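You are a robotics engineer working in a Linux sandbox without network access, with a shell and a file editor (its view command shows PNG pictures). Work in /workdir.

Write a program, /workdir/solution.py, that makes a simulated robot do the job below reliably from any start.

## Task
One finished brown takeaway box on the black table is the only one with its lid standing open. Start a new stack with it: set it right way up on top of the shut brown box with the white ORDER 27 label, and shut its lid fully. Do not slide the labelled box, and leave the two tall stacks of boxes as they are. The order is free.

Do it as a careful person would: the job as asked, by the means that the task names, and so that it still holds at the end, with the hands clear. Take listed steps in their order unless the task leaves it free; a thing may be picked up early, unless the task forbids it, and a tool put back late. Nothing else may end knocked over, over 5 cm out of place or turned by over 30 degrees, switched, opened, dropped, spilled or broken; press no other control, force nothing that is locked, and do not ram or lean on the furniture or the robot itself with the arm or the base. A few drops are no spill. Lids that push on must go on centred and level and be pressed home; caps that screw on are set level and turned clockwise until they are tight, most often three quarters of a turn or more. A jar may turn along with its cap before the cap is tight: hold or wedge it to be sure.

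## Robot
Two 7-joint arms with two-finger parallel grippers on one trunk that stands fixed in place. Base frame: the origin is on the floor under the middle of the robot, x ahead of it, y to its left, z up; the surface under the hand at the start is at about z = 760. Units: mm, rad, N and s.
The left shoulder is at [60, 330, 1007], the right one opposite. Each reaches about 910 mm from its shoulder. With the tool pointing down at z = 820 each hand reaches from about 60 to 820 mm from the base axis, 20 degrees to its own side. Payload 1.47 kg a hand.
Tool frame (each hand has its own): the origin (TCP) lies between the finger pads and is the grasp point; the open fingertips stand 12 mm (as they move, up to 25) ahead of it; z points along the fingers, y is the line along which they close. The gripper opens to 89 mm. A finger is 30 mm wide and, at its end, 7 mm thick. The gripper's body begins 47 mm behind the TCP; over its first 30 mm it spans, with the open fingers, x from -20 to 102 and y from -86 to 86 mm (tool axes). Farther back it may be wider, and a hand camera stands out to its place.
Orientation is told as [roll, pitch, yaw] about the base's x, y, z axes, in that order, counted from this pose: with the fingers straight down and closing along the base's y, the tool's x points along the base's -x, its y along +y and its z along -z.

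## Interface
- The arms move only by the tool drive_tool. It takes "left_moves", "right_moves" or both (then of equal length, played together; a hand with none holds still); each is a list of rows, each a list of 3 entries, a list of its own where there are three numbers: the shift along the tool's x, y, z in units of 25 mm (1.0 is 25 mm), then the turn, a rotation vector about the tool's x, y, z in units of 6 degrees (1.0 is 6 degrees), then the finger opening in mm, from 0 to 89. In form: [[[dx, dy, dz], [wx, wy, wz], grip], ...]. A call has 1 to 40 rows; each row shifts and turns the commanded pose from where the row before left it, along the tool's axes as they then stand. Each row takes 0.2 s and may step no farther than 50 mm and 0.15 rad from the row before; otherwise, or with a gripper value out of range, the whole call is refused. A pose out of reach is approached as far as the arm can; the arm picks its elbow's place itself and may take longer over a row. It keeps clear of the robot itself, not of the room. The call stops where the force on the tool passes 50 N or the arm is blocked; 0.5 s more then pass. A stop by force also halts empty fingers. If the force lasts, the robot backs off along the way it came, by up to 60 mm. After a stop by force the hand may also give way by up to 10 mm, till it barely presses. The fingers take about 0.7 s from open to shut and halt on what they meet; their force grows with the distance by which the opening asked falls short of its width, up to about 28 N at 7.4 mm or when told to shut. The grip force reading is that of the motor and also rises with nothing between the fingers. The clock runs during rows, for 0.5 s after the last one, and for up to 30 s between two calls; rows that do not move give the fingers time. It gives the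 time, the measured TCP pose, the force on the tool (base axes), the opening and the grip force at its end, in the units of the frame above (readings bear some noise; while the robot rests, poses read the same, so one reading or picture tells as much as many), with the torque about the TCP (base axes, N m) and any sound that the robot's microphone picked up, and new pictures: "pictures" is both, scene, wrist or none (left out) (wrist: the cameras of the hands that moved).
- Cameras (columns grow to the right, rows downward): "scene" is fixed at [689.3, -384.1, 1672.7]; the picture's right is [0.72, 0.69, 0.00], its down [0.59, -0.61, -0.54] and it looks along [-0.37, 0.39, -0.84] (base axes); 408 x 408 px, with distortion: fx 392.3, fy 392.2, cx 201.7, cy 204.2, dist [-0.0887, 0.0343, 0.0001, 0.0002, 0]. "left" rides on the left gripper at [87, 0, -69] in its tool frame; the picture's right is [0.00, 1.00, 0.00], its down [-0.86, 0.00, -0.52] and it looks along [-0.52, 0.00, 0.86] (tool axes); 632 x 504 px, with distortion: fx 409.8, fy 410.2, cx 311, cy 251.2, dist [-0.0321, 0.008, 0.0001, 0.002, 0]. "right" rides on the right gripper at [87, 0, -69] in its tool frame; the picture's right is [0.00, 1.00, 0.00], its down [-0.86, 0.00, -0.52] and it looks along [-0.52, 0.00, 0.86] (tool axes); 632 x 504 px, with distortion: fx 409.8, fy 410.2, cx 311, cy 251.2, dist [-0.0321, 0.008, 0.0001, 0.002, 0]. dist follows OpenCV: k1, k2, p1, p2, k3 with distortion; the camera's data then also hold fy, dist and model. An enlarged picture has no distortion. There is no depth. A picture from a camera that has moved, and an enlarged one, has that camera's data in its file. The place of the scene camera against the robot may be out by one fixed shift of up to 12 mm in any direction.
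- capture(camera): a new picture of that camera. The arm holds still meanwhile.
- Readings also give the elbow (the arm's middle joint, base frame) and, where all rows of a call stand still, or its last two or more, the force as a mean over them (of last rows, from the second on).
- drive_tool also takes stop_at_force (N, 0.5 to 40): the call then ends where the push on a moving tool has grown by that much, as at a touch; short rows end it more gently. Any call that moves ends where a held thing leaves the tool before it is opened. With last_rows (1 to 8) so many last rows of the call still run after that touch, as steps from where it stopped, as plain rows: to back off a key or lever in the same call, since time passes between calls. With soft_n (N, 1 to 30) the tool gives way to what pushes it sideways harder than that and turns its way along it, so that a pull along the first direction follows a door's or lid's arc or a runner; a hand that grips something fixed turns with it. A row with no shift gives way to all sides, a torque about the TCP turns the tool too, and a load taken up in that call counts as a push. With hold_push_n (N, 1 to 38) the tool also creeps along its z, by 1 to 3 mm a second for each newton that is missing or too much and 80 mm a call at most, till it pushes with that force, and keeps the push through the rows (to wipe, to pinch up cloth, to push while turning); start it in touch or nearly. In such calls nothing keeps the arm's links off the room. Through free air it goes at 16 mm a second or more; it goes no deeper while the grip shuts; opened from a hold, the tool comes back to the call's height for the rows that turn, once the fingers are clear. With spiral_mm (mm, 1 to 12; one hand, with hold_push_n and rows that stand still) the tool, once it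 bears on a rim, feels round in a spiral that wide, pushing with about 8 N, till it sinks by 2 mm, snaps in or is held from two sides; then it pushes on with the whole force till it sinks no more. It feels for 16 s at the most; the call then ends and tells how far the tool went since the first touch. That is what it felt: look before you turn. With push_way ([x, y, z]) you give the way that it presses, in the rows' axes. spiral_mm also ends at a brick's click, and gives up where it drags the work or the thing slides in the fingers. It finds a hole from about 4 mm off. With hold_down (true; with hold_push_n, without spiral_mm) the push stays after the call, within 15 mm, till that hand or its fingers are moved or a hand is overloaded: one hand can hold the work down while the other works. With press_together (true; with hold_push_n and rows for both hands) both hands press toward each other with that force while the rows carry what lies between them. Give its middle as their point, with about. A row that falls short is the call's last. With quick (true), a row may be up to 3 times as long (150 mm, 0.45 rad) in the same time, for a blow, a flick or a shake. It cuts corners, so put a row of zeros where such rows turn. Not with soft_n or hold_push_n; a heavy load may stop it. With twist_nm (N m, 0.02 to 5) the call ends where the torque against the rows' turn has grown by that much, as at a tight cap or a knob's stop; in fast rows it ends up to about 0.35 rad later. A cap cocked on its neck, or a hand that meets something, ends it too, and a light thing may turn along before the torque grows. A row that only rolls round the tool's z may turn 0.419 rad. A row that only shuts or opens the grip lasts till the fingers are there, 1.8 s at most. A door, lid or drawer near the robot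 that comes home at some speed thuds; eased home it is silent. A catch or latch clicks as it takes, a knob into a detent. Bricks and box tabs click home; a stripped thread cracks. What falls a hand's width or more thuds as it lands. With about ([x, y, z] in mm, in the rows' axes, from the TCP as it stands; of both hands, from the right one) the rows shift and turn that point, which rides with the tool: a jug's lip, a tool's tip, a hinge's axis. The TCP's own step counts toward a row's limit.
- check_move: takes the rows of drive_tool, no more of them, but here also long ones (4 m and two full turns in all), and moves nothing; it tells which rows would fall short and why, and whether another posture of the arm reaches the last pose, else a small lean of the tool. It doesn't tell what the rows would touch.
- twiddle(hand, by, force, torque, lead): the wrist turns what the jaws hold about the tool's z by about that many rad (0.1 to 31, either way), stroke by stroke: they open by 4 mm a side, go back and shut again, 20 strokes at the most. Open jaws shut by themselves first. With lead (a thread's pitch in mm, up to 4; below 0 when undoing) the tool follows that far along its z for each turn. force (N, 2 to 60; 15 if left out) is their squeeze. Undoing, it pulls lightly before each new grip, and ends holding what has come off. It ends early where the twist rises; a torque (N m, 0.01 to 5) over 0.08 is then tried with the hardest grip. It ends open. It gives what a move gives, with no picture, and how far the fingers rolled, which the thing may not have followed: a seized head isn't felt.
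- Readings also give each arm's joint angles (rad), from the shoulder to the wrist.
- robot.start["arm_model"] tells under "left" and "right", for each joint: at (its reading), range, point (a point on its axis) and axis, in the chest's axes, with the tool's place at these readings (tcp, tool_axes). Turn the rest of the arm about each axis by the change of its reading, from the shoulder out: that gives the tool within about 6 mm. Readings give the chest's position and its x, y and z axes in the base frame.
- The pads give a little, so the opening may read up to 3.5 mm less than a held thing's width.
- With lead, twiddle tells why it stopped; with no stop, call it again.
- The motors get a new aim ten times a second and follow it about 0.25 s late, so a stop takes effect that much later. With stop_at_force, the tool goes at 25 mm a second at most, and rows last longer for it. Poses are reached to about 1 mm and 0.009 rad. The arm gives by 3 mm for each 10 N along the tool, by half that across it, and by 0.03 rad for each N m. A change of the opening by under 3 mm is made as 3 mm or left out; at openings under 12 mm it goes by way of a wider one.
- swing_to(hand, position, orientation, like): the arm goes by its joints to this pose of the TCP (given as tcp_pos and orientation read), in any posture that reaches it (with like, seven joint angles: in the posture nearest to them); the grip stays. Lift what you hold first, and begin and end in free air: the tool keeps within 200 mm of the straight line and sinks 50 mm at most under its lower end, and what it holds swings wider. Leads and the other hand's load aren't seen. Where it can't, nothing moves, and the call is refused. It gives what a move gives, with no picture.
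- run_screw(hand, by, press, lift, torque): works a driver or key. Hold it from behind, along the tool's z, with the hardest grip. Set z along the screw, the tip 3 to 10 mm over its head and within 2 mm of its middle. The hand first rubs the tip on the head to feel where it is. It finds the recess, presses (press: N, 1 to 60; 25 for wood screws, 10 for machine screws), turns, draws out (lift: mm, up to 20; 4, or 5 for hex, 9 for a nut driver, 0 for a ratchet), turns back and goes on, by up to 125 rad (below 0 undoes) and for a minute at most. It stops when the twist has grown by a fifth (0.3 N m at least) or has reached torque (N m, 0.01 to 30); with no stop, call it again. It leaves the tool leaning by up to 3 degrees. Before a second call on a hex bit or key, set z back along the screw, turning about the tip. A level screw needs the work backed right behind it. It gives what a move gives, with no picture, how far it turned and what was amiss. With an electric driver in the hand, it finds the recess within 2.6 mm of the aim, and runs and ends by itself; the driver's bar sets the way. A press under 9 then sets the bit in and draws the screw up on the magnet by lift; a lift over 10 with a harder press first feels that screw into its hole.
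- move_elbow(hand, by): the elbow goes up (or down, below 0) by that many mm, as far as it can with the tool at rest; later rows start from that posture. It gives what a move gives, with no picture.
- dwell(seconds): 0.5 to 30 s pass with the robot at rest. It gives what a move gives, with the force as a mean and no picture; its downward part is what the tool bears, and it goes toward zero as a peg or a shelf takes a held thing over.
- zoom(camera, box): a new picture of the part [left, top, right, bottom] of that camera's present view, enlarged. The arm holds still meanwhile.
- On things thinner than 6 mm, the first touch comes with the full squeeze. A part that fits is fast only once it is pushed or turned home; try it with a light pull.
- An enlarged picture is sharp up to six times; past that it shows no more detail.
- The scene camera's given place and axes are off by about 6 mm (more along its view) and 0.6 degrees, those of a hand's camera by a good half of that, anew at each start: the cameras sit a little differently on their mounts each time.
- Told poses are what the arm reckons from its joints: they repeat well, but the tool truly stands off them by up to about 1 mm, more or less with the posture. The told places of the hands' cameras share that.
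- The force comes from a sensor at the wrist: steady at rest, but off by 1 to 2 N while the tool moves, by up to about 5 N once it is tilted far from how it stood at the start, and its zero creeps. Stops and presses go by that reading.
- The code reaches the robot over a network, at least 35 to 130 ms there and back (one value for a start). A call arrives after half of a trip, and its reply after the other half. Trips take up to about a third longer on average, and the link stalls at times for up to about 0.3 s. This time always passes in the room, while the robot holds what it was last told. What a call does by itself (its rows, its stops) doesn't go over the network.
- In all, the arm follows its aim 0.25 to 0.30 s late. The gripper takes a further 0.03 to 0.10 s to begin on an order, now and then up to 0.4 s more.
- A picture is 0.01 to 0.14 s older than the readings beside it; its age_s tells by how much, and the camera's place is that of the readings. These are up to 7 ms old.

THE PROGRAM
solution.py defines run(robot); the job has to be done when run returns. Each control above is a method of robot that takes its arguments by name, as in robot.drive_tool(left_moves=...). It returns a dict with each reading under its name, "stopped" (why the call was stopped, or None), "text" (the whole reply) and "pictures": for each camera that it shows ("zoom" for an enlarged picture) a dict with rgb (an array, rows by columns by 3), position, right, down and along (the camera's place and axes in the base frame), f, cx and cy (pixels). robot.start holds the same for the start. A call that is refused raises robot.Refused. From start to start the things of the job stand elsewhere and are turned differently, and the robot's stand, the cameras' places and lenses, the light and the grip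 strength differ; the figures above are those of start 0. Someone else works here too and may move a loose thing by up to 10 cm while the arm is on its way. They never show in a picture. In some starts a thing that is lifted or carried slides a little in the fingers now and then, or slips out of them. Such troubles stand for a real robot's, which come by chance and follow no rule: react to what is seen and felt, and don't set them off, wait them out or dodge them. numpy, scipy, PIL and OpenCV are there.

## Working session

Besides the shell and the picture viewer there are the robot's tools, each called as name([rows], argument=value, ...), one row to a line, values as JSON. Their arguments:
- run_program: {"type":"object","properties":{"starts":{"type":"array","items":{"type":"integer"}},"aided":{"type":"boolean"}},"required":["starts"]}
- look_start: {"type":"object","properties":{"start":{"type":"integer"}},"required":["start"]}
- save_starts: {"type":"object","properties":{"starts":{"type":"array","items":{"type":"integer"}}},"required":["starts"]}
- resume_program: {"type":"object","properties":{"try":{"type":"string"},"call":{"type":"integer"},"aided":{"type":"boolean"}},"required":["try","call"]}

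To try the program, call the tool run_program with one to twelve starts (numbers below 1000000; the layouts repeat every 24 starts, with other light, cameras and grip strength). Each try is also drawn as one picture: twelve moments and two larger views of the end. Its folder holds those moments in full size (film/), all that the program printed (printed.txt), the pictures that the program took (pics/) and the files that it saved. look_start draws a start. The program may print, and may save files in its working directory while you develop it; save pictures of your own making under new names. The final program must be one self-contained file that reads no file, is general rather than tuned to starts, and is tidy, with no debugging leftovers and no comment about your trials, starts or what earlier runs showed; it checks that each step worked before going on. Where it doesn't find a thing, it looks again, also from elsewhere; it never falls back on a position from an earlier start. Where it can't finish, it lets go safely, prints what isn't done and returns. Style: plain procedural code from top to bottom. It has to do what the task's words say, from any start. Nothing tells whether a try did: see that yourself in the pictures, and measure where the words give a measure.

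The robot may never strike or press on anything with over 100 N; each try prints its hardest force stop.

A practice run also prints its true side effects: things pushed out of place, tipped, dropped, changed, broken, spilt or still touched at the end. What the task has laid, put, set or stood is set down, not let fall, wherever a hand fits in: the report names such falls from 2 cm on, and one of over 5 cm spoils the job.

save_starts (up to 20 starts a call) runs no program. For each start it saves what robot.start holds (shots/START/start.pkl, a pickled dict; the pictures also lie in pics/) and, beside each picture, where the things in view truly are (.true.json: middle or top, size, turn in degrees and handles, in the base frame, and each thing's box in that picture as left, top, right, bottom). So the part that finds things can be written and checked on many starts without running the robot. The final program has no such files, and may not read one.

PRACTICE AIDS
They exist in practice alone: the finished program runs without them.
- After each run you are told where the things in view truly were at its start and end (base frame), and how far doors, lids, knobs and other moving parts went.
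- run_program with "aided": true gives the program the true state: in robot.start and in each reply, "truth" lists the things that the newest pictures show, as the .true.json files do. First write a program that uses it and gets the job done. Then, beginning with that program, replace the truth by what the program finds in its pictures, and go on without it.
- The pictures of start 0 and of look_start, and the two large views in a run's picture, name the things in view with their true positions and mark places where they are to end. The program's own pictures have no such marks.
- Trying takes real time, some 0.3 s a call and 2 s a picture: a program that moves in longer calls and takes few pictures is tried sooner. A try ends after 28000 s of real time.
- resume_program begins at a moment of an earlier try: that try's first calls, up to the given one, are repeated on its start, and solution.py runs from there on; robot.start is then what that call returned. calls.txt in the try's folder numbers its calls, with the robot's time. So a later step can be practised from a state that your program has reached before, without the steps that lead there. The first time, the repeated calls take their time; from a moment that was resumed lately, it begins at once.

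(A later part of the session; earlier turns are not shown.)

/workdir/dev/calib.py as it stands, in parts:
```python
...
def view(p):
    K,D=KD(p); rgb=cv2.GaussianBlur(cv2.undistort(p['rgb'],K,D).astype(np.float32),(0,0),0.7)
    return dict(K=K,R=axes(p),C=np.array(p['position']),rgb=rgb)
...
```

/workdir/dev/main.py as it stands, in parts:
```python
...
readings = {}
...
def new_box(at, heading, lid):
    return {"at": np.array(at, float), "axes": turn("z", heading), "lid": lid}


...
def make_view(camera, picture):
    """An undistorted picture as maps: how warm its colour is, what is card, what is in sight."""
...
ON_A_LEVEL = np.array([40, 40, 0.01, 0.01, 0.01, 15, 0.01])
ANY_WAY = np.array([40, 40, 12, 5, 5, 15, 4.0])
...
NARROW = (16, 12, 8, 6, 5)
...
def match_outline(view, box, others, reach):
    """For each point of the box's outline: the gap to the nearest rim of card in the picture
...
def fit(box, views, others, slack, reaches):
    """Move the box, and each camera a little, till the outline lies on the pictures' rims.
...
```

```bash
cd /workdir; cut -c1-260 runs/009_start12/log.txt
```

```text
search_order_box<survey: [607.4 202.3 789. ] h-74.6 t0.0 l0.0 n184 s0.99 (0.5s) || T [620.0, -230.0, 789.0] 90.0 tilt 0 lid 98.0 ord [610. 209.]
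search_takeaway_box<survey: [ 616.  -234.3  789. ] h90.0 t0.0 l98.4 n291 s0.99 (0.6s) || T [620.0, -230.0, 789.0] 90.0 tilt 0 lid 98.0 ord [610. 209.]
track_order_box<survey: [607.5 202.3 789. ] h-74.6 t0.0 l0.0 n184 s0.99 (0.0s) || T [620.0, -230.0, 789.0] 90.0 tilt 0 lid 98.0 ord [610. 209.]
 #3 r take_posts<take_hold t4 [ 510. -333. 1060.] w60.0 F[0.6, -0.2, 0.1] el[  91. -379. 1299.]  
 #4 l take_posts<take_hold t6 [ 423.  -90. 1172.] w88.8 F[-0.5, -0.2, 0.2] el[ 105.  290. 1299.]  
refit<take_hold: [ 616.7 -229.2  789. ] h90.0 t0.0 l98.0 n318 s0.98 (0.1s) || T [620.0, -230.0, 789.0] 90.0 tilt 0 lid 98.0 ord [610. 209.]
 #7 r take_hold<move_box t8 [ 511. -238.  904.] w60.0 F[0.4, -0.5, 0.2] el[ 133. -285. 1292.]  
refit<take_hold: [ 617.3 -231.4  789. ] h90.1 t0.0 l97.6 n176 s0.98 (0.0s) || T [620.0, -230.0, 789.0] 90.0 tilt 0 lid 98.0 ord [610. 209.]
 #10 r take_hold<move_box t10 [ 511. -209.  852.] w60.0 F[-0.1, -0.4, -0.1] el[ 158. -246. 1275.]  
refit<take_hold: [ 644.9 -169.9  789. ] h98.9 t0.0 l98.7 n157 s0.92 (0.1s) || T [647.0, -169.0, 789.0] 99.0 tilt 0 lid 98.0 ord [610. 209.]
 #13 r set_fingers<withdraw t11 [ 511. -209.  852.] w50.0 F[-0.1, -0.3, 0.0] el[ 157. -247. 1276.]  
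 #14 r withdraw<move_box t13 [ 511. -244.  912.] w50.0 F[0.1, -0.4, -0.1] el[ 130. -293. 1294.]  
 #15 r withdraw<move_box t15 [ 512. -358. 1112.] w60.0 F[0.2, 0.1, -0.3] el[  99. -383. 1297.]  
search_takeaway_box<survey: [ 643.7 -167.9  789. ] h99.2 t0.0 l97.7 n243 s0.98 (0.7s) || T [647.0, -169.0, 789.0] 99.0 tilt 0 lid 98.0 ord [610. 209.]
search_order_box<track_order_box: None (0.3s) || T [647.0, -169.0, 789.0] 99.0 tilt 0 lid 98.0 ord [610. 209.]
track_order_box<survey: None (0.3s) || T [647.0, -169.0, 789.0] 99.0 tilt 0 lid 98.0 ord [610. 209.]
 #18 l take_posts<survey t18 [ 341.  195. 1222.] w88.8 F[0.1, -0.3, -0.1] el[  -0.  359. 1297.]  
 #19 r take_posts<survey t21 [ 339. -196. 1222.] w88.8 F[0.3, -0.2, -0.6] el[  50. -444. 1282.]  
search_takeaway_box<survey: [ 642.1 -172.9  789. ] h99.1 t0.0 l99.6 n229 s0.99 (0.6s) || T [647.0, -169.0, 789.0] 99.0 tilt 0 lid 98.0 ord [610. 209.]
track_order_box<survey: [605.5 204.4 789. ] h-74.6 t0.0 l-0.0 n199 s0.99 (0.0s) || T [647.0, -169.0, 789.0] 99.0 tilt 0 lid 98.0 ord [610. 209.]
 #22 r take_posts<take_hold t24 [ 553. -286. 1060.] w60.0 F[-0.1, -0.3, 0.2] el[ 170. -276. 1278.]  
 #23 l take_posts<take_hold t26 [ 449.  -29. 1172.] w88.8 F[-0.1, -0.1, 0.6] el[  94.  304. 1302.]  
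refit<take_hold: [ 643.4 -168.6  789. ] h99.2 t0.0 l98.1 n317 s0.98 (0.0s) || T [647.0, -169.0, 789.0] 99.0 tilt 0 lid 98.0 ord [610. 209.]
 #26 r take_hold<move_box t29 [ 540. -194.  904.] w60.0 F[0.4, -0.9, 0.2] el[ 170. -227. 1264.]  
refit<take_hold: [ 644.5 -172.1  789. ] h99.0 t0.0 l98.1 n182 s0.98 (0.1s) || T [647.0, -169.0, 789.0] 99.0 tilt 0 lid 98.0 ord [610. 210.]
 #29 r take_hold<move_box t30 [ 537. -167.  852.] w60.0 F[0.1, -0.7, -0.1] el[ 182. -208. 1249.]  
refit<take_hold: [ 644.9 -171.8  789. ] h99.0 t0.0 l98.0 n166 s0.97 (0.0s) || T [647.0, -169.0, 789.0] 99.0 tilt 0 lid 98.0 ord [610. 210.]
 #32 r take_hold<move_box t34 [ 532. -137.  799.] w60.0 F[0.5, -0.4, 0.2] el[ 196. -184. 1228.]  
refit<take_hold: [ 645.1 -171.   789. ] h99.1 t0.0 l97.9 n160 s0.96 (0.0s) || T [647.0, -169.0, 789.0] 99.0 tilt 0 lid 98.0 ord [610. 210.]
 #35 r set_fingers<take_hold t35 [ 531. -137.  799.] w2.0 F[0.3, 0.0, -0.3] el[ 196. -185. 1228.]  
 #36 r carry<set_on_stack t37 [ 532. -137.  830.] w2.0 F[0.5, -0.1, -1.2] el[ 183. -193. 1241.]  
 #37 r carry<set_on_stack t38 [ 531. -138.  872.] w0.0 F[0.1, -0.6, 0.1] el[ 166. -209. 1257.] stopped in row 5 (right hand): the held thing left the tool; the commanded pose is now the measured one 
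 #38 r set_fingers<withdraw t39 [ 531. -137.  871.] w50.0 F[0.2, -0.7, 0.0] el[ 166. -209. 1257.]  
 #39 r withdraw<move_box t41 [ 536. -172.  932.] w50.0 F[0.2, -0.5, -0.2] el[ 154. -238. 1274.]  
 #40 r withdraw<move_box t43 [ 554. -285. 1130.] w60.0 F[0.2, 0.2, -0.2] el[ 177. -282. 1277.]  
 #41 l take_posts<move_box t44 [ 453.  -27. 1244.] w88.8 F[0.1, 0.0, -0.1] el[ 119.  292. 1296.]  
 #42 r take_posts<move_box t46 [ 533. -476. 1141.] w88.8 F[-2.1, 15.6, 32.6] el[ 242. -402. 1231.]  
search_takeaway_box<survey: [ 639.8 -170.4  789. ] h99.2 t0.0 l98.1 n345 s0.93 (0.4s) || T [644.0, -171.0, 789.0] 99.0 tilt 0 lid 98.0 ord [610. 209.]
track_order_box<survey: [607.5 204.3 789. ] h-74.1 t0.0 l0.0 n87 s0.99 (0.0s) || T [644.0, -171.0, 789.0] 99.0 tilt 0 lid 98.0 ord [610. 209.]
 #45 l take_posts<take_hold t48 [ 448.  -28. 1170.] w88.8 F[-0.1, 0.0, 0.1] el[  93.  305. 1302.]  
 #46 r take_posts<take_hold t49 [ 535. -461. 1125.] w60.0 F[0.3, -0.7, -1.1] el[ 239. -382. 1239.] stopped in row 3 (right hand): the force on the tool passed its limit at 50 N (the readings are from after the stop); the commanded pose is now the measured one 
refit<take_hold: [ 640.2 -170.   789. ] h99.3 t0.0 l98.2 n332 s0.93 (0.1s) || T [644.0, -171.0, 789.0] 99.0 tilt 0 lid 98.0 ord [610. 209.]
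 #49 r take_hold<move_box t53 [ 537. -191.  909.] w60.0 F[0.2, -0.1, -0.3] el[ 166. -225. 1265.]  
 #50 r set_fingers<withdraw t54 [ 537. -191.  909.] w50.0 F[0.2, -0.3, -0.2] el[ 166. -226. 1265.]  
 #51 r withdraw<move_box t56 [ 542. -227.  970.] w50.0 F[0.0, -0.6, -0.2] el[ 159. -249. 1276.]  
 #52 r withdraw<move_box t57 [ 561. -343. 1166.] w60.0 F[0.2, -0.4, 0.0] el[ 220. -309. 1257.]  
search_takeaway_box<survey: [ 640.2 -170.9  789. ] h99.3 t0.0 l97.9 n354 s0.99 (0.5s) || T [644.0, -171.0, 789.0] 99.0 tilt 0 lid 98.0 ord [610. 209.]
track_order_box<survey: [611.6 203.4 789. ] h-75.4 t0.0 l0.0 n42 s0.98 (0.0s) || T [644.0, -171.0, 789.0] 99.0 tilt 0 lid 98.0 ord [610. 209.]
 #55 l take_posts<take_hold t60 [ 447.  -24. 1172.] w88.8 F[0.1, -0.1, 0.1] el[  89.  307. 1302.]  
 #56 r take_posts<take_hold t61 [ 551. -286. 1060.] w60.0 F[-0.2, -0.9, 0.2] el[ 170. -270. 1277.]  
refit<take_hold: [ 640.3 -170.1  789. ] h99.3 t0.0 l97.8 n289 s0.97 (0.0s) || T [644.0, -171.0, 789.0] 99.0 tilt 0 lid 98.0 ord [610. 209.]
 #59 r take_hold<move_box t63 [ 538. -194.  903.] w60.0 F[0.2, -0.3, 0.1] el[ 169. -224. 1263.]  
refit<take_hold: [ 641.3 -173.5  789. ] h99.0 t0.0 l97.9 n182 s0.98 (0.0s) || T [644.0, -171.0, 789.0] 99.0 tilt 0 lid 98.0 ord [610. 210.]
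 #62 r take_hold<move_box t65 [ 533. -169.  852.] w60.0 F[0.1, -0.8, 0.2] el[ 179. -202. 1248.]  
refit<take_hold: [ 641.7 -173.1  789. ] h99.1 t0.0 l97.9 n169 s0.98 (0.0s) || T [644.0, -171.0, 789.0] 99.0 tilt 0 lid 98.0 ord [610. 210.]
 #65 r take_hold<move_box t68 [ 529. -139.  801.] w60.0 F[0.2, -0.4, -0.1] el[ 193. -179. 1227.]  
refit<take_hold: [ 642.  -173.2  789. ] h99.1 t0.0 l98.0 n163 s0.97 (0.0s) || T [644.0, -171.0, 789.0] 99.0 tilt 0 lid 98.0 ord [610. 210.]
 #68 r set_fingers<take_hold t70 [ 529. -139.  801.] w2.0 F[0.5, -0.3, 0.1] el[ 193. -179. 1227.]  
 #69 r carry<set_on_stack t71 [ 529. -138.  831.] w6.8 F[0.4, -0.2, 0.2] el[ 180. -191. 1241.]  
 #70 r carry<set_on_stack t72 [ 530. -139.  870.] w0.0 F[0.4, -0.8, 0.3] el[ 165. -204. 1255.] stopped in row 5 (right hand): the held thing left the tool; the commanded pose is now the measured one 
 #71 r set_fingers<withdraw t74 [ 529. -140.  870.] w50.5 F[0.1, -0.2, -0.1] el[ 166. -205. 1255.]  
 #72 r withdraw<move_box t75 [ 534. -174.  931.] w50.5 F[0.0, -0.2, 0.1] el[ 153. -234. 1273.]  
 #73 r withdraw<move_box t77 [ 553. -287. 1130.] w59.5 F[0.3, 0.2, -0.7] el[ 179. -279. 1275.]  
 #74 r take_posts<move_box t79 [ 536. -443. 1122.] w88.8 F[0.1, -0.8, 0.2] el[ 237. -376. 1242.] stopped in row 8 (right hand): the force on the tool passed its limit at 50 N (the readings are from after the stop); the commanded pose is now the measured one 
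 #75 l take_posts<move_box t80 [ 449.  -29. 1240.] w88.8 F[0.1, 0.1, 0.0] el[ 115.  294. 1297.]  
search_takeaway_box<survey: [ 636.4 -167.1  789. ] h99.0 t0.0 l98.1 n355 s0.92 (0.4s) || T [641.0, -168.0, 789.0] 99.0 tilt 0 lid 98.0 ord [610. 209.]
track_order_box<survey: [608. 204. 789.] h-73.9 t0.0 l0.0 n77 s0.97 (0.0s) || T [641.0, -168.0, 789.0] 99.0 tilt 0 lid 98.0 ord [610. 209.]
 #78 l take_posts<take_hold t82 [ 443.  -22. 1173.] w88.8 F[-0.1, -0.1, 0.2] el[  85.  310. 1303.]  
 #79 r take_posts<take_hold t84 [ 546. -283. 1060.] w60.0 F[0.3, -1.3, 0.2] el[ 159. -280. 1283.]  
refit<take_hold: [ 636.3 -167.3  789. ] h99.0 t0.0 l97.9 n316 s0.98 (0.0s) || T [641.0, -168.0, 789.0] 99.0 tilt 0 lid 98.0 ord [610. 209.]
 #82 r take_hold<move_box t86 [ 532. -191.  902.] w60.0 F[0.2, -0.8, -0.5] el[ 164. -234. 1269.]  
refit<take_hold: [ 637.5 -171.3  789. ] h98.7 t0.0 l98.1 n180 s0.98 (0.0s) || T [641.0, -168.0, 789.0] 99.0 tilt 0 lid 98.0 ord [610. 210.]
 #85 r take_hold<move_box t87 [ 529. -165.  853.] w60.0 F[-0.1, -0.6, -0.5] el[ 178. -214. 1255.]  
refit<take_hold: [ 638.  -170.6  789. ] h98.8 t0.0 l97.9 n167 s0.98 (0.0s) || T [641.0, -168.0, 789.0] 99.0 tilt 0 lid 98.0 ord [610. 210.]
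 #88 r take_hold<move_box t91 [ 525. -136.  799.] w60.0 F[0.5, -0.3, 0.0] el[ 192. -188. 1233.]  
refit<take_hold: [ 638.2 -169.8  789. ] h98.9 t0.0 l97.8 n164 s0.96 (0.0s) || T [641.0, -168.0, 789.0] 99.0 tilt 0 lid 98.0 ord [610. 210.]
 #91 r set_fingers<take_hold t92 [ 525. -136.  799.] w2.0 F[1.0, -0.6, 0.4] el[ 191. -188. 1234.]  
 #92 r carry<set_on_stack t94 [ 525. -136.  829.] w2.0 F[-0.1, -0.5, -0.6] el[ 178. -196. 1245.]  
 #93 r carry<set_on_stack t96 [ 524. -136.  892.] w2.0 F[0.4, -0.7, -0.8] el[ 153. -224. 1269.]  
fit<set_on_stack: [ 636.5 -171.4  879.5] h98.7 t0.1 l97.9 n124 s0.96 (0.0s) || T [637.0, -169.0, 881.0] 99.0 tilt 0 lid 98.0 ord [610. 210.]
 #96 l set_on_stack<move_box t98 [ 417.  348. 1172.] w88.8 F[0.2, -0.3, 0.0] el[   0.  368. 1296.]  
fit<set_on_stack: [ 634.8 -166.6  879.5] h99.0 t1.0 l97.9 n89 s0.97 (0.0s) || T [637.0, -169.0, 881.0] 99.0 tilt 0 lid 98.0 ord [610. 210.]
track_order_box<set_on_stack: [609.  206.9 789. ] h-74.8 t0.0 l0.0 n133 s0.99 (0.0s) || T [637.0, -169.0, 881.0] 99.0 tilt 0 lid 98.0 ord [610. 210.]
 #99 r carry<set_on_stack t107 [494. 230. 894.] w2.0 F[-0.1, -0.3, -0.5] el[ 168. -106. 1171.]  
fit<set_on_stack: [609.1 205.7 879.1] h104.8 t4.3 l98.1 n92 s0.92 (0.0s) || T [609.0, 208.0, 881.0] 105.0 tilt 4 lid 98.0 ord [610. 210.]
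track_order_box<set_on_stack: [607.8 209.  789. ] h-74.7 t0.0 l0.0 n44 s0.96 (0.0s) || T [609.0, 208.0, 881.0] 105.0 tilt 4 lid 98.0 ord [610. 210.]
 #102 r carry<set_on_stack t108 [496. 226. 899.] w2.0 F[0.4, -0.7, -1.0] el[ 167. -111. 1177.]  
fit<set_on_stack: [610.1 203.1 879.9] h104.7 t0.5 l98.1 n97 s0.97 (0.0s) || T [610.0, 206.0, 882.0] 105.0 tilt 0 lid 98.0 ord [610. 210.]
track_order_box<set_on_stack: [607.7 208.5 789. ] h-74.7 t0.0 l0.0 n44 s0.96 (0.0s) || T [610.0, 206.0, 882.0] 105.0 tilt 0 lid 98.0 ord [610. 210.]
 #105 r carry<set_on_stack t110 [491. 234. 886.] w2.0 F[0.3, -0.5, -1.4] el[ 167. -106. 1171.]  
 #106 r carry<set_on_stack t112 [492. 233. 870.] w2.0 F[0.5, -0.3, 0.5] el[ 169. -104. 1167.] stopped in row 8 (right hand): the force on the tool changed by as much as was asked; the commanded pose now lies on the row's line, as far along as the tool got 
 #107 r set_fingers<withdraw t113 [492. 233. 870.] w50.0 F[0.4, -0.8, 0.1] el[ 170. -104. 1167.]  
 #108 r withdraw<move_box t115 [502. 196. 928.] w50.0 F[0.2, -0.5, -0.2] el[ 165. -130. 1201.]  
 #109 r withdraw<move_box t117 [ 532.   72. 1120.] w60.0 F[0.5, -0.4, -0.1] el[ 170. -201. 1251.]  
 #110 l take_posts<move_box t118 [ 414.  356. 1234.] w88.8 F[0.3, -0.1, -0.1] el[  24.  365. 1300.]  
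 #111 r take_posts<move_box t120 [ 495.  -96. 1113.] w88.8 F[0.1, 0.3, 0.0] el[  79. -425. 1289.]  
search_takeaway_box<survey: [603.9 206.2 853. ] h105.4 t0.0 l100.3 n178 s0.65 (3.8s) || T [607.0, 215.0, 853.0] 106.0 tilt 0 lid 98.0 ord [610. 210.]
track_order_box<survey: [605.4 213.9 789. ] h-74.7 t0.0 l0.0 n131 s0.98 (0.0s) || T [607.0, 215.0, 853.0] 106.0 tilt 0 lid 98.0 ord [610. 210.]
 #114 l shut_lid t127 [ 538.  448. 1160.] w0.0 F[0.3, -0.4, 0.3] el[ 143.  341. 1293.]  
refit<shut_lid: [599.3 215.4 853. ] h104.6 t0.0 l98.7 n100 s0.57 (0.0s) || T [607.0, 215.0, 853.0] 106.0 tilt 0 lid 98.0 ord [610. 210.]
 #117 l shut_lid t128 [ 534.  455. 1050.] w0.0 F[0.0, -0.1, 0.0] el[ 123.  343. 1298.]  
 #118 l shut_lid t136 [624. 133. 933.] w0.0 F[0.1, 0.1, 0.0] el[ 225.  264. 1246.]  
 #119 l shut_lid t138 [624. 133. 913.] w0.0 F[0.1, 0.0, 0.8] el[ 228.  264. 1244.] stopped in row 9 (left hand): the force on the tool changed by as much as was asked; the commanded pose now lies on the row's line, as far along as the tool got 
 #120 l shut_lid t141 [ 622.  133. 1150.] w0.0 F[-0.1, 0.1, 0.0] el[ 282.  252. 1189.]  
 #121 l set_fingers<shut_lid t142 [ 622.  133. 1150.] w88.5 F[0.2, -0.1, -0.2] el[ 281.  252. 1191.]  
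search_takeaway_box<survey: [605.5 217.2 853. ] h105.7 t0.0 l-0.4 n189 s0.88 (0.8s) || T [607.0, 215.0, 853.0] 106.0 tilt 0 lid -0.0 ord [610. 210.]
track_order_box<survey: [603.5 215.2 789. ] h-74.6 t0.0 l0.0 n87 s0.99 (0.0s) || T [607.0, 215.0, 853.0] 106.0 tilt 0 lid -0.0 ord [610. 210.]
```

View /workdir/runs/009_start12/film.png

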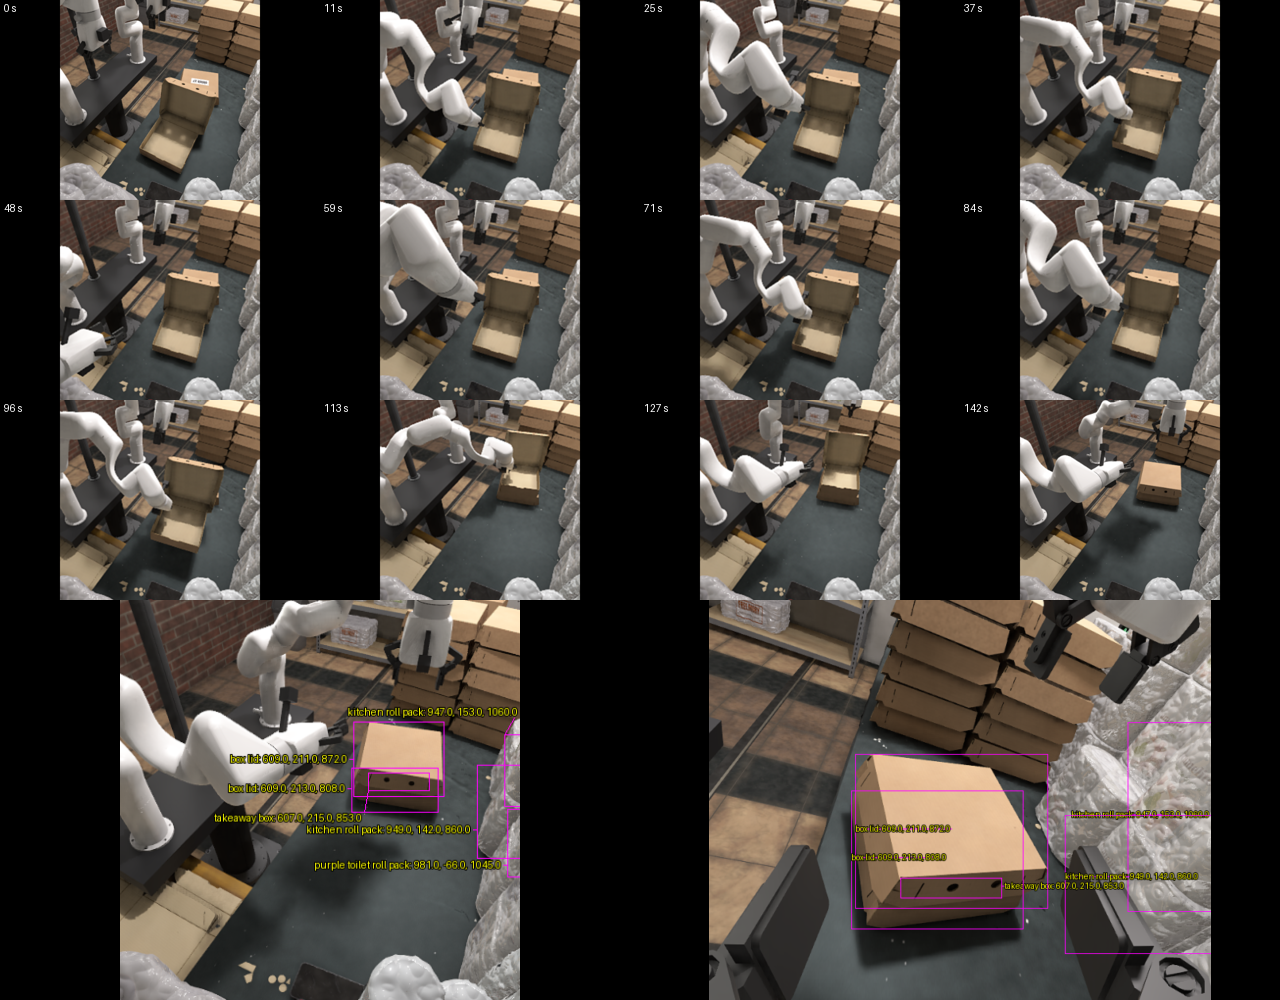

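```bash
cd /workdir; cat > dev/show.py <<'E'
"""show.py run n1 n2 ... : draws the pairs of pictures whose left capture is call n, with the true boxes fitted"""
import sys,pickle; sys.path.insert(0,'dev')
import main as M
from main import *
from PIL import Image
def load(run):
    L=pickle.load(open(f'runs/{run}/log.pkl','rb')); out={}
    for a,b in zip(L[::2],L[1::2]): out[a[0]]=(a,b)
    return out
def views_of(pair):
    readings.update(pair[0][3]); return [make_view(e[1],e[2]) for e in pair]
def true_boxes(T):
    b=T['box']; B=new_box(np.array(b['centre'])-[0,0,29],b['yaw'],T['lid']['now'])
    O=new_box([*T['order'][0],760],T['order'][1],0.) if 'order' in T else None
    return B,O
def picture(view,pic,boxes):
    img=cv2.undistort(pic['rgb'],view['lens'],np.array(pic.get('dist',[0]*5),float)).copy()
    img=(img*(0.55+0.45*view['clear'][...,None])).astype(np.uint8)
    for b in boxes:
        others=[o for o in boxes if o is not b]
        keep={}
        old=M.sample
        gaps,rates,px=outline(view,b,others)
        for g,p in zip(gaps,px):
            cv2.circle(img,(int(round(p[0])),int(round(p[1]))),2,(255,0,0) if np.isnan(g) else (0,255,0) if abs(g)<3.5 else (255,255,0),-1)
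    return img
def outline(view,b,others):
    rec=[]; old=M.sample
    def spy(image,pixels):
        rec.append(pixels); return old(image,pixels)
    M.sample=spy
    try: g,r=M.match_outline(view,b,others,7)[:2]
    finally: M.sample=old
    if len(g)==0: return [],[],[]
    line=[p for p in rec if p.ndim==3][-1]
    return g,r,line[:,line.shape[1]//2]
if __name__=='__main__':
    rows=[]
    for arg in sys.argv[1:]:
        if '_start' in arg: P=load(arg); continue
        pair=P[int(arg)]; V=views_of(pair); B,O=true_boxes(pair[1][4]); row=[]
        for v,e in zip(V,pair):
            bs=[fit(B,[v],[O] if O else [],ANY_WAY,NARROW)]+([fit(O,[v],[B],ON_A_LEVEL,NARROW)] if O else [])
            print(arg,e[1],[(b['seen'],round(b['share'],2)) for b in bs])
            row.append(picture(v,e[2],bs))
        rows.append(np.hstack(row))
    Image.fromarray(np.vstack(rows)).save('dev/v.png')
E
python3 dev/show.py 009_start0 34 37
```

```text
34 left [(141, 0.87), (42, 0.86)]
34 right [(58, 0.48), (91, 1.0)]
37 left [(26, 0.74), (0, 0.0)]
37 right [(58, 0.48), (91, 1.0)]
```

View /workdir/dev/v.png

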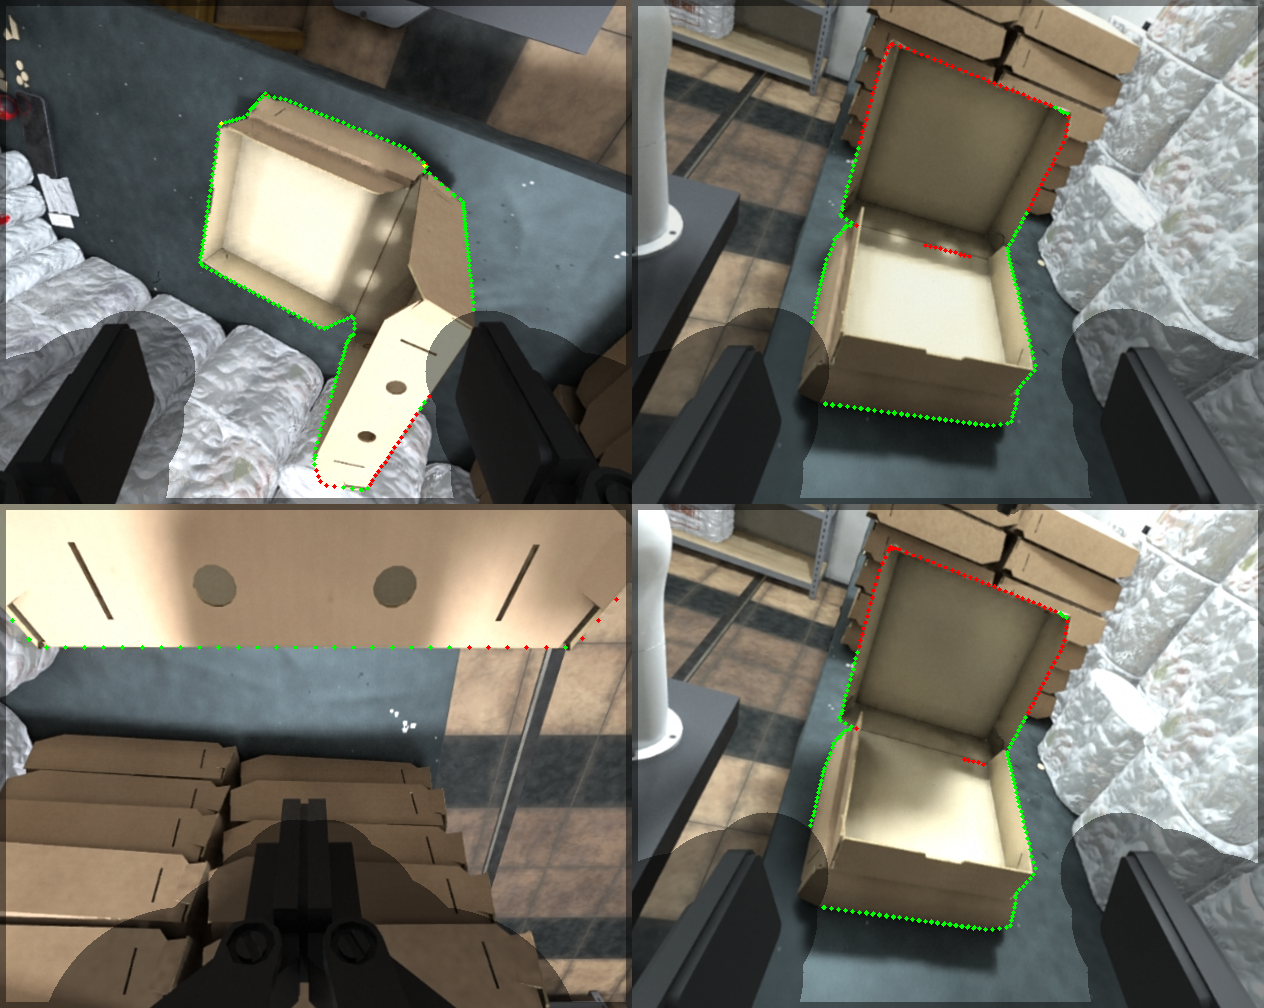

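```bash
cd /workdir; cut -c1-230 runs/009_start2/log.txt | grep -v 'take_hold<move_box\|withdraw' | sed -n 4,200p
```

```text
 #3 r take_posts<take_hold t5 [ 416. -182. 1060.] w60.1 F[-0.1, 0.6, -0.7] el[   6. -421. 1285.]  
 #4 l take_posts<take_hold t6 [ 329.   60. 1172.] w88.8 F[0.5, -0.8, 0.5] el[  -4.  418. 1284.]  
refit<take_hold: [522.8 -81.  789. ] h90.1 t0.0 l97.7 n275 s0.89 (0.0s) || T [520.0, -81.0, 789.0] 90.0 tilt 0 lid 98.0 ord [523. 256.]
refit<take_hold: [523.6 -82.  789. ] h89.7 t0.0 l98.2 n156 s0.93 (0.0s) || T [520.0, -81.0, 789.0] 90.0 tilt 0 lid 98.0 ord [523. 256.]
refit<take_hold: [524.2 -82.6 789. ] h90.0 t0.0 l98.8 n141 s0.92 (0.0s) || T [520.0, -81.0, 789.0] 90.0 tilt 0 lid 98.0 ord [523. 256.]
refit<take_hold: [524.2 -82.  789. ] h89.9 t0.0 l98.6 n141 s0.94 (0.0s) || T [520.0, -81.0, 789.0] 90.0 tilt 0 lid 98.0 ord [523. 256.]
 #16 r set_fingers<take_hold t16 [418. -30. 800.] w2.1 F[-0.2, 0.6, -0.7] el[ 135. -243. 1282.]  
 #17 r carry<set_on_stack t17 [418. -30. 830.] w2.1 F[-0.3, 0.5, -1.7] el[ 122. -266. 1291.]  
 #18 r carry<set_on_stack t19 [419. -31. 892.] w2.1 F[-0.1, 0.5, -1.9] el[  99. -312. 1302.]  
fit<set_on_stack: [524.9 -82.3 888.3] h90.1 t1.0 l98.6 n99 s0.99 (0.0s) || T [523.0, -81.0, 879.0] 90.0 tilt 0 lid 98.0 ord [523. 256.]
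 #21 l set_on_stack<move_box t22 [ 333.  385. 1171.] w88.8 F[0.8, -0.8, 0.2] el[ -67.  486. 1226.]  
fit<set_on_stack: [525.4 -83.2 889.9] h90.3 t0.4 l98.6 n76 s1.00 (0.0s) || T [523.0, -81.0, 880.0] 90.0 tilt 0 lid 98.0 ord [523. 256.]
track_order_box<set_on_stack: [526.9 241.5 789. ] h-92.9 t0.0 l0.0 n133 s0.95 (0.0s) || T [523.0, -81.0, 880.0] 90.0 tilt 0 lid 98.0 ord [523. 256.]
 #24 r carry<set_on_stack t29 [423. 303. 885.] w2.1 F[0.3, 0.4, -1.9] el[ 144. -112. 1191.]  
fit<set_on_stack: [527.1 246.3 880.5] h87.2 t4.5 l98.5 n92 s0.98 (0.0s) || T [524.0, 248.0, 868.0] 87.0 tilt 4 lid 98.0 ord [523. 256.]
track_order_box<set_on_stack: [527.1 235.1 789. ] h-92.7 t0.0 l0.0 n50 s0.83 (0.0s) || T [524.0, 248.0, 868.0] 87.0 tilt 4 lid 98.0 ord [523. 256.]
 #27 r carry<set_on_stack t31 [423. 295. 877.] w2.1 F[-0.2, 0.5, -1.7] el[ 145. -119. 1199.]  
 #28 r carry<set_on_stack t33 [423. 296. 873.] w2.1 F[-0.1, 0.8, -0.5] el[ 145. -118. 1198.] stopped in row 4 (right hand): the force on the tool changed by as much as was asked; the commanded pose now lies on the row's line, as f
 #29 r carry<set_on_stack t34 [422. 295. 889.] w2.1 F[-0.1, 0.9, -2.1] el[ 143. -123. 1204.]  
fit<set_on_stack: [526.7 239.5 880.1] h87.5 t0.2 l98.4 n98 s0.88 (0.0s) || T [524.0, 241.0, 868.0] 87.0 tilt 1 lid 98.0 ord [523. 256.]
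track_order_box<set_on_stack: [527.3 234.8 789. ] h-92.5 t0.0 l0.0 n48 s0.84 (0.0s) || T [524.0, 241.0, 868.0] 87.0 tilt 1 lid 98.0 ord [523. 256.]
 #32 r carry<set_on_stack t35 [423. 294. 878.] w2.1 F[0.1, 0.5, -1.6] el[ 146. -121. 1201.]  
 #33 r carry<set_on_stack t37 [423. 294. 873.] w2.1 F[0.0, 1.0, -0.5] el[ 147. -120. 1199.] stopped in row 5 (right hand): the force on the tool changed by as much as was asked; the commanded pose now lies on the row's line, as fa
 #34 r carry<set_on_stack t38 [424. 294. 890.] w2.1 F[0.0, 0.8, -2.1] el[ 146. -124. 1204.]  
fit<set_on_stack: [528.2 238.5 879.5] h87.4 t0.4 l98.3 n94 s0.98 (0.0s) || T [525.0, 241.0, 869.0] 87.0 tilt 1 lid 98.0 ord [523. 256.]
track_order_box<set_on_stack: [527.2 234.9 789. ] h-92.7 t0.0 l0.0 n47 s0.81 (0.0s) || T [525.0, 241.0, 869.0] 87.0 tilt 1 lid 98.0 ord [523. 256.]
 #37 r carry<set_on_stack t39 [423. 295. 879.] w2.1 F[-0.1, 0.9, -1.6] el[ 147. -122. 1202.]  
 #38 r carry<set_on_stack t41 [423. 294. 873.] w2.1 F[0.0, 0.9, -0.5] el[ 147. -121. 1200.] stopped in row 5 (right hand): the force on the tool changed by as much as was asked; the commanded pose now lies on the row's line, as fa
 #39 r carry<set_on_stack t42 [423. 294. 891.] w2.1 F[0.1, 0.8, -2.0] el[ 147. -127. 1207.]  
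fit<set_on_stack: [527.9 237.6 879.5] h87.1 t0.5 l98.2 n96 s0.95 (0.0s) || T [525.0, 239.0, 869.0] 87.0 tilt 1 lid 98.0 ord [523. 256.]
track_order_box<set_on_stack: [527.3 235.4 789. ] h-92.6 t0.0 l0.0 n48 s0.81 (0.0s) || T [525.0, 239.0, 869.0] 87.0 tilt 1 lid 98.0 ord [523. 256.]
 #42 r carry<set_on_stack t43 [423. 294. 880.] w2.1 F[0.0, 0.7, -1.8] el[ 149. -124. 1202.]  
 #43 r carry<set_on_stack t45 [423. 295. 873.] w2.1 F[-0.3, 1.0, -0.3] el[ 150. -122. 1200.] stopped in row 5 (right hand): the force on the tool changed by as much as was asked; the commanded pose now lies on the row's line, as f
 #44 r carry<set_on_stack t46 [423. 294. 892.] w2.1 F[0.0, 0.8, -1.9] el[ 149. -128. 1207.]  
fit<set_on_stack: [528.2 239.7 880.9] h87.6 t0.3 l98.2 n101 s0.90 (0.0s) || T [525.0, 241.0, 870.0] 87.0 tilt 1 lid 98.0 ord [523. 256.]
track_order_box<set_on_stack: [527.2 235.1 789. ] h-92.6 t0.0 l0.0 n49 s0.84 (0.0s) || T [525.0, 241.0, 870.0] 87.0 tilt 1 lid 98.0 ord [523. 256.]
 #47 r carry<set_on_stack t48 [422. 294. 879.] w2.1 F[0.1, 0.7, -1.8] el[ 149. -125. 1203.]  
 #48 r carry<set_on_stack t49 [422. 294. 873.] w2.1 F[0.0, 0.9, -0.4] el[ 150. -123. 1201.] stopped in row 4 (right hand): the force on the tool changed by as much as was asked; the commanded pose now lies on the row's line, as fa
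 #49 r carry<set_on_stack t50 [423. 293. 891.] w2.1 F[0.0, 0.6, -1.7] el[ 150. -130. 1208.]  
fit<set_on_stack: [527.5 237.1 879.3] h87.3 t0.6 l98.1 n96 s0.97 (0.0s) || T [524.0, 239.0, 868.0] 87.0 tilt 2 lid 98.0 ord [523. 256.]
track_order_box<set_on_stack: [527.2 235.6 789. ] h-92.6 t0.0 l0.0 n48 s0.81 (0.0s) || T [524.0, 239.0, 868.0] 87.0 tilt 2 lid 98.0 ord [523. 256.]
 #52 r carry<set_on_stack t52 [422. 296. 879.] w2.1 F[0.0, 0.6, -1.6] el[ 151. -125. 1203.]  
 #53 r carry<set_on_stack t53 [422. 296. 873.] w2.1 F[-0.2, 0.9, -0.3] el[ 151. -123. 1200.] stopped in row 5 (right hand): the force on the tool changed by as much as was asked; the commanded pose now lies on the row's line, as f
 #54 r carry<set_on_stack t54 [423. 294. 890.] w2.1 F[-0.1, 0.6, -1.9] el[ 151. -129. 1207.]  
fit<set_on_stack: [527.8 239.7 879.7] h87.5 t0.3 l98.1 n99 s0.88 (0.0s) || T [525.0, 241.0, 869.0] 87.0 tilt 1 lid 98.0 ord [523. 256.]
track_order_box<set_on_stack: [527.2 235.  789. ] h-92.5 t0.0 l0.0 n49 s0.84 (0.0s) || T [525.0, 241.0, 869.0] 87.0 tilt 1 lid 98.0 ord [523. 256.]
 #57 r carry<set_on_stack t56 [422. 294. 880.] w2.1 F[0.1, 0.6, -1.5] el[ 153. -128. 1204.]  
 #58 r carry<set_on_stack t57 [422. 294. 873.] w2.1 F[-0.4, 0.4, -0.6] el[ 154. -125. 1202.] stopped in row 5 (right hand): the force on the tool changed by as much as was asked; the commanded pose now lies on the row's line, as f
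 #59 r carry<set_on_stack t58 [422. 293. 891.] w2.1 F[-0.2, 0.8, -2.1] el[ 153. -131. 1208.]  
 #60 r carry<put_back t65 [414. -34. 887.] w2.1 F[-0.3, 1.0, -1.7] el[  97. -312. 1302.]  
 #61 r carry<put_back t70 [416. -33. 813.] w2.1 F[-0.2, 0.6, -0.4] el[ 135. -262. 1287.] stopped in row 21 (right hand): the force on the tool changed by as much as was asked; the commanded pose now lies on the row's line, as far 
 #65 r take_posts<move_box t76 [ 415. -277. 1061.] w88.8 F[0.2, 0.8, -1.9] el[ -24. -435. 1273.] stopped in row 5 (right hand): the force on the tool passed its limit at 50 N (the readings are from after the stop); the commanded p
 #66 l take_posts<move_box t79 [ 331.   62. 1186.] w88.8 F[0.7, -0.3, 0.1] el[   0.  417. 1285.]  
search_takeaway_box<survey: [524.1 -82.9 789. ] h90.2 t0.0 l98.6 n296 s0.99 (0.4s) || T [521.0, -82.0, 789.0] 90.0 tilt 0 lid 98.0 ord [523. 256.]
track_order_box<survey: [527.8 243.9 789. ] h-92.9 t0.0 l0.0 n31 s0.97 (0.0s) || T [521.0, -82.0, 789.0] 90.0 tilt 0 lid 98.0 ord [523. 256.]
 #69 r take_posts<take_hold t81 [ 418. -181. 1060.] w60.1 F[-0.2, 0.4, -0.6] el[ 1.000e+00 -3.950e+02  1.292e+03]  
 #70 l take_posts<take_hold t82 [ 332.   62. 1172.] w88.8 F[0.9, -0.8, 0.5] el[-1.000e+00  4.190e+02  1.285e+03]  
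refit<take_hold: [523.3 -82.4 789. ] h90.2 t0.0 l97.9 n293 s0.95 (0.0s) || T [521.0, -82.0, 789.0] 90.0 tilt 0 lid 98.0 ord [523. 256.]
refit<take_hold: [524.7 -83.8 789. ] h90.0 t0.0 l98.6 n160 s0.92 (0.0s) || T [521.0, -82.0, 789.0] 90.0 tilt 0 lid 98.0 ord [523. 256.]
refit<take_hold: [525.  -84.2 789. ] h90.1 t0.0 l98.8 n144 s0.92 (0.0s) || T [521.0, -82.0, 789.0] 90.0 tilt 0 lid 98.0 ord [523. 256.]
refit<take_hold: [525.1 -83.9 789. ] h89.9 t0.0 l98.7 n141 s0.92 (0.0s) || T [521.0, -82.0, 789.0] 90.0 tilt 0 lid 98.0 ord [523. 256.]
 #82 r set_fingers<take_hold t91 [418. -33. 801.] w2.1 F[0.1, 1.0, -0.9] el[ 142. -257. 1284.]  
 #83 r carry<set_on_stack t92 [418. -33. 830.] w2.1 F[0.0, 0.6, -1.5] el[ 126. -276. 1292.]  
 #84 r carry<set_on_stack t94 [418. -33. 892.] w2.1 F[0.1, 0.5, -1.7] el[  96. -311. 1302.]  
fit<set_on_stack: [525.4 -84.4 889. ] h90.2 t3.2 l98.6 n99 s0.99 (0.0s) || T [523.0, -83.0, 881.0] 90.0 tilt 3 lid 98.0 ord [523. 256.]
 #87 l set_on_stack<move_box t97 [ 336.  389. 1172.] w88.8 F[0.8, -0.9, 0.6] el[ -64.  488. 1227.]  
fit<set_on_stack: [525.7 -84.6 890.2] h90.4 t2.5 l98.6 n76 s1.00 (0.0s) || T [523.0, -83.0, 881.0] 90.0 tilt 3 lid 98.0 ord [523. 256.]
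track_order_box<set_on_stack: [526.5 242.1 789. ] h-93.0 t0.0 l0.0 n134 s0.96 (0.0s) || T [523.0, -83.0, 881.0] 90.0 tilt 3 lid 98.0 ord [523. 256.]
 #90 r carry<set_on_stack t99 [419. -35. 887.] w2.1 F[-0.2, 0.8, -1.6] el[  99. -309. 1301.]  
fit<set_on_stack: [526.2 -86.2 882.3] h90.5 t0.3 l98.6 n78 s1.00 (0.0s) || T [524.0, -83.0, 872.0] 90.0 tilt 1 lid 98.0 ord [523. 256.]
track_order_box<set_on_stack: [526.9 240.9 789. ] h-93.1 t0.0 l0.0 n133 s0.95 (0.0s) || T [524.0, -83.0, 872.0] 90.0 tilt 1 lid 98.0 ord [523. 256.]
 #93 r carry<set_on_stack t106 [424. 303. 885.] w2.1 F[0.2, 0.7, -1.7] el[ 158. -124. 1199.]  
fit<set_on_stack: [527.8 244.5 881.9] h86.5 t0.8 l98.5 n93 s0.99 (0.0s) || T [524.0, 247.0, 871.0] 86.0 tilt 0 lid 98.0 ord [523. 256.]
track_order_box<set_on_stack: [527.1 241.5 789. ] h-93.2 t0.0 l0.0 n44 s0.73 (0.0s) || T [524.0, 247.0, 871.0] 86.0 tilt 0 lid 98.0 ord [523. 256.]
 #96 r carry<set_on_stack t108 [423. 304. 873.] w2.1 F[-0.3, 1.0, -1.5] el[ 162. -123. 1195.]  
 #97 r carry<set_on_stack t109 [423. 303. 867.] w2.1 F[0.0, 1.1, -0.4] el[ 163. -122. 1193.] stopped in row 5 (right hand): the force on the tool changed by as much as was asked; the commanded pose now lies on the row's line, as f
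 #98 r carry<set_on_stack t110 [423. 302. 886.] w2.1 F[0.2, 0.5, -1.8] el[ 162. -128. 1200.]  
fit<set_on_stack: [527.  244.8 879.6] h86.9 t0.6 l98.4 n95 s0.99 (0.0s) || T [524.0, 247.0, 869.0] 87.0 tilt 1 lid 98.0 ord [523. 256.]
track_order_box<set_on_stack: [527.  242.3 789. ] h-93.3 t0.0 l0.0 n43 s0.74 (0.0s) || T [524.0, 247.0, 869.0] 87.0 tilt 1 lid 98.0 ord [523. 256.]
 #101 r carry<set_on_stack t112 [424. 304. 874.] w2.1 F[0.1, 0.6, -1.6] el[ 163. -124. 1195.]  
 #102 r carry<set_on_stack t114 [423. 304. 867.] w2.1 F[-0.1, 0.6, -0.5] el[ 164. -122. 1193.] stopped in row 5 (right hand): the force on the tool changed by as much as was asked; the commanded pose now lies on the row's line, as
 #103 r carry<set_on_stack t114 [424. 303. 885.] w2.1 F[-0.1, 0.8, -1.8] el[ 164. -128. 1200.]  
fit<set_on_stack: [527.4 245.1 879.3] h86.4 t0.5 l98.3 n95 s1.00 (0.0s) || T [524.0, 247.0, 869.0] 86.0 tilt 2 lid 98.0 ord [523. 256.]
track_order_box<set_on_stack: [527.1 242.3 789. ] h-93.2 t0.0 l0.0 n44 s0.75 (0.0s) || T [524.0, 247.0, 869.0] 86.0 tilt 2 lid 98.0 ord [523. 256.]
 #106 r carry<set_on_stack t116 [423. 304. 874.] w2.1 F[0.1, 0.6, -1.9] el[ 165. -125. 1196.]  
 #107 r carry<set_on_stack t118 [423. 303. 867.] w2.1 F[-0.2, 0.9, -0.4] el[ 166. -124. 1194.] stopped in row 5 (right hand): the force on the tool changed by as much as was asked; the commanded pose now lies on the row's line, as
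 #108 r carry<set_on_stack t119 [423. 303. 885.] w2.1 F[0.2, 0.7, -1.8] el[ 166. -130. 1200.]  
fit<set_on_stack: [527.9 246.3 879.4] h87.1 t0.5 l98.2 n96 s0.99 (0.0s) || T [525.0, 248.0, 869.0] 87.0 tilt 1 lid 98.0 ord [523. 256.]
track_order_box<set_on_stack: [527.  239.5 789. ] h-93.0 t0.0 l0.0 n45 s0.76 (0.0s) || T [525.0, 248.0, 869.0] 87.0 tilt 1 lid 98.0 ord [523. 256.]
 #111 r carry<set_on_stack t120 [423. 300. 874.] w2.1 F[0.0, 0.5, -1.8] el[ 166. -129. 1199.]  
 #112 r carry<set_on_stack t122 [422. 300. 866.] w2.1 F[-0.2, 1.0, -0.1] el[ 166. -127. 1197.] stopped in row 5 (right hand): the force on the tool changed by as much as was asked; the commanded pose now lies on the row's line, as
 #113 r carry<set_on_stack t123 [424. 299. 886.] w2.1 F[0.0, 0.6, -1.8] el[ 166. -133. 1204.]  
fit<set_on_stack: [528.2 241.8 880.8] h86.7 t0.4 l98.1 n105 s0.97 (0.0s) || T [525.0, 244.0, 870.0] 87.0 tilt 2 lid 98.0 ord [523. 256.]
track_order_box<set_on_stack: [527.  237.1 789. ] h-92.9 t0.0 l0.0 n47 s0.80 (0.0s) || T [525.0, 244.0, 870.0] 87.0 tilt 2 lid 98.0 ord [523. 256.]
 #116 r carry<set_on_stack t125 [422. 297. 873.] w2.1 F[-0.1, 0.8, -1.9] el[ 168. -132. 1201.]  
 #117 r carry<set_on_stack t126 [422. 298. 867.] w2.1 F[0.2, 0.8, -0.5] el[ 168. -130. 1199.] stopped in row 4 (right hand): the force on the tool changed by as much as was asked; the commanded pose now lies on the row's line, as 
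 #118 r carry<set_on_stack t127 [422. 298. 886.] w2.1 F[0.1, 0.8, -2.0] el[ 167. -136. 1205.]  
fit<set_on_stack: [526.9 241.2 880.5] h87.2 t0.6 l98.1 n97 s1.00 (0.0s) || T [524.0, 243.0, 870.0] 87.0 tilt 2 lid 98.0 ord [523. 256.]
track_order_box<set_on_stack: [527.3 234.7 789. ] h-92.7 t0.0 l0.0 n47 s0.80 (0.0s) || T [524.0, 243.0, 870.0] 87.0 tilt 2 lid 98.0 ord [523. 256.]
 #121 r carry<set_on_stack t129 [423. 294. 874.] w2.1 F[0.0, 0.6, -1.7] el[ 169. -134. 1203.]  
 #122 r carry<set_on_stack t130 [423. 294. 866.] w2.1 F[-0.2, 1.1, 0.0] el[ 170. -132. 1200.] stopped in row 5 (right hand): the force on the tool changed by as much as was asked; the commanded pose now lies on the row's line, as 
 #126 r take_posts<move_box t138 [ 417.  -70. 1124.] w88.8 F[0.3, 0.1, -2.8] el[  28. -485. 1259.]  
 #127 l take_posts<move_box t139 [ 336.  383. 1246.] w88.8 F[1.2, -0.4, -0.2] el[ -32.  474. 1251.]  
search_takeaway_box<survey: [528.5 241.1 853. ] h87.1 t0.0 l97.1 n210 s0.72 (3.7s) || T [525.0, 240.0, 853.0] 87.0 tilt 0 lid 98.0 ord [523. 256.]
track_order_box<survey: [527.8 247.9 789. ] h-93.0 t0.0 l0.0 n116 s0.88 (0.0s) || T [525.0, 240.0, 853.0] 87.0 tilt 0 lid 98.0 ord [523. 256.]
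 #130 l shut_lid t146 [ 541.  491. 1158.] w0.0 F[0.3, 0.1, -0.4] el[ 178.  316. 1280.]  
refit<shut_lid: [528.8 248.8 853. ] h87.0 t0.0 l95.7 n100 s0.61 (0.0s) || T [525.0, 240.0, 853.0] 87.0 tilt 0 lid 98.0 ord [523. 256.]
 #133 l shut_lid t148 [ 541.  488. 1056.] w0.0 F[-0.2, 0.0, -0.2] el[ 150.  317. 1290.]  
 #134 l shut_lid t155 [526. 165. 934.] w0.0 F[-0.2, -0.1, 0.1] el[ 131.  273. 1290.]  
 #135 l shut_lid t158 [526. 165. 913.] w0.0 F[0.1, -0.3, 0.9] el[ 135.  266. 1288.] stopped in row 10 (left hand): the force on the tool changed by as much as was asked; the commanded pose now lies on the row's line, as far along 
 #136 l shut_lid t162 [ 337.  385. 1235.] w0.0 F[0.9, -0.7, -0.3] el[   2.  545. 1204.]  
 #137 l set_fingers<shut_lid t164 [ 336.  385. 1236.] w88.8 F[0.8, -0.9, 0.3] el[   2.  545. 1204.]  
search_takeaway_box<survey: [528.9 235.8 853. ] h86.9 t0.0 l1.1 n160 s0.95 (0.9s) || T [525.0, 240.0, 853.0] 87.0 tilt 0 lid -0.0 ord [523. 256.]
track_order_box<survey: [527.6 245.4 789. ] h-93.1 t0.0 l0.0 n146 s0.93 (0.0s) || T [525.0, 240.0, 853.0] 87.0 tilt 0 lid -0.0 ord [523. 256.]
```

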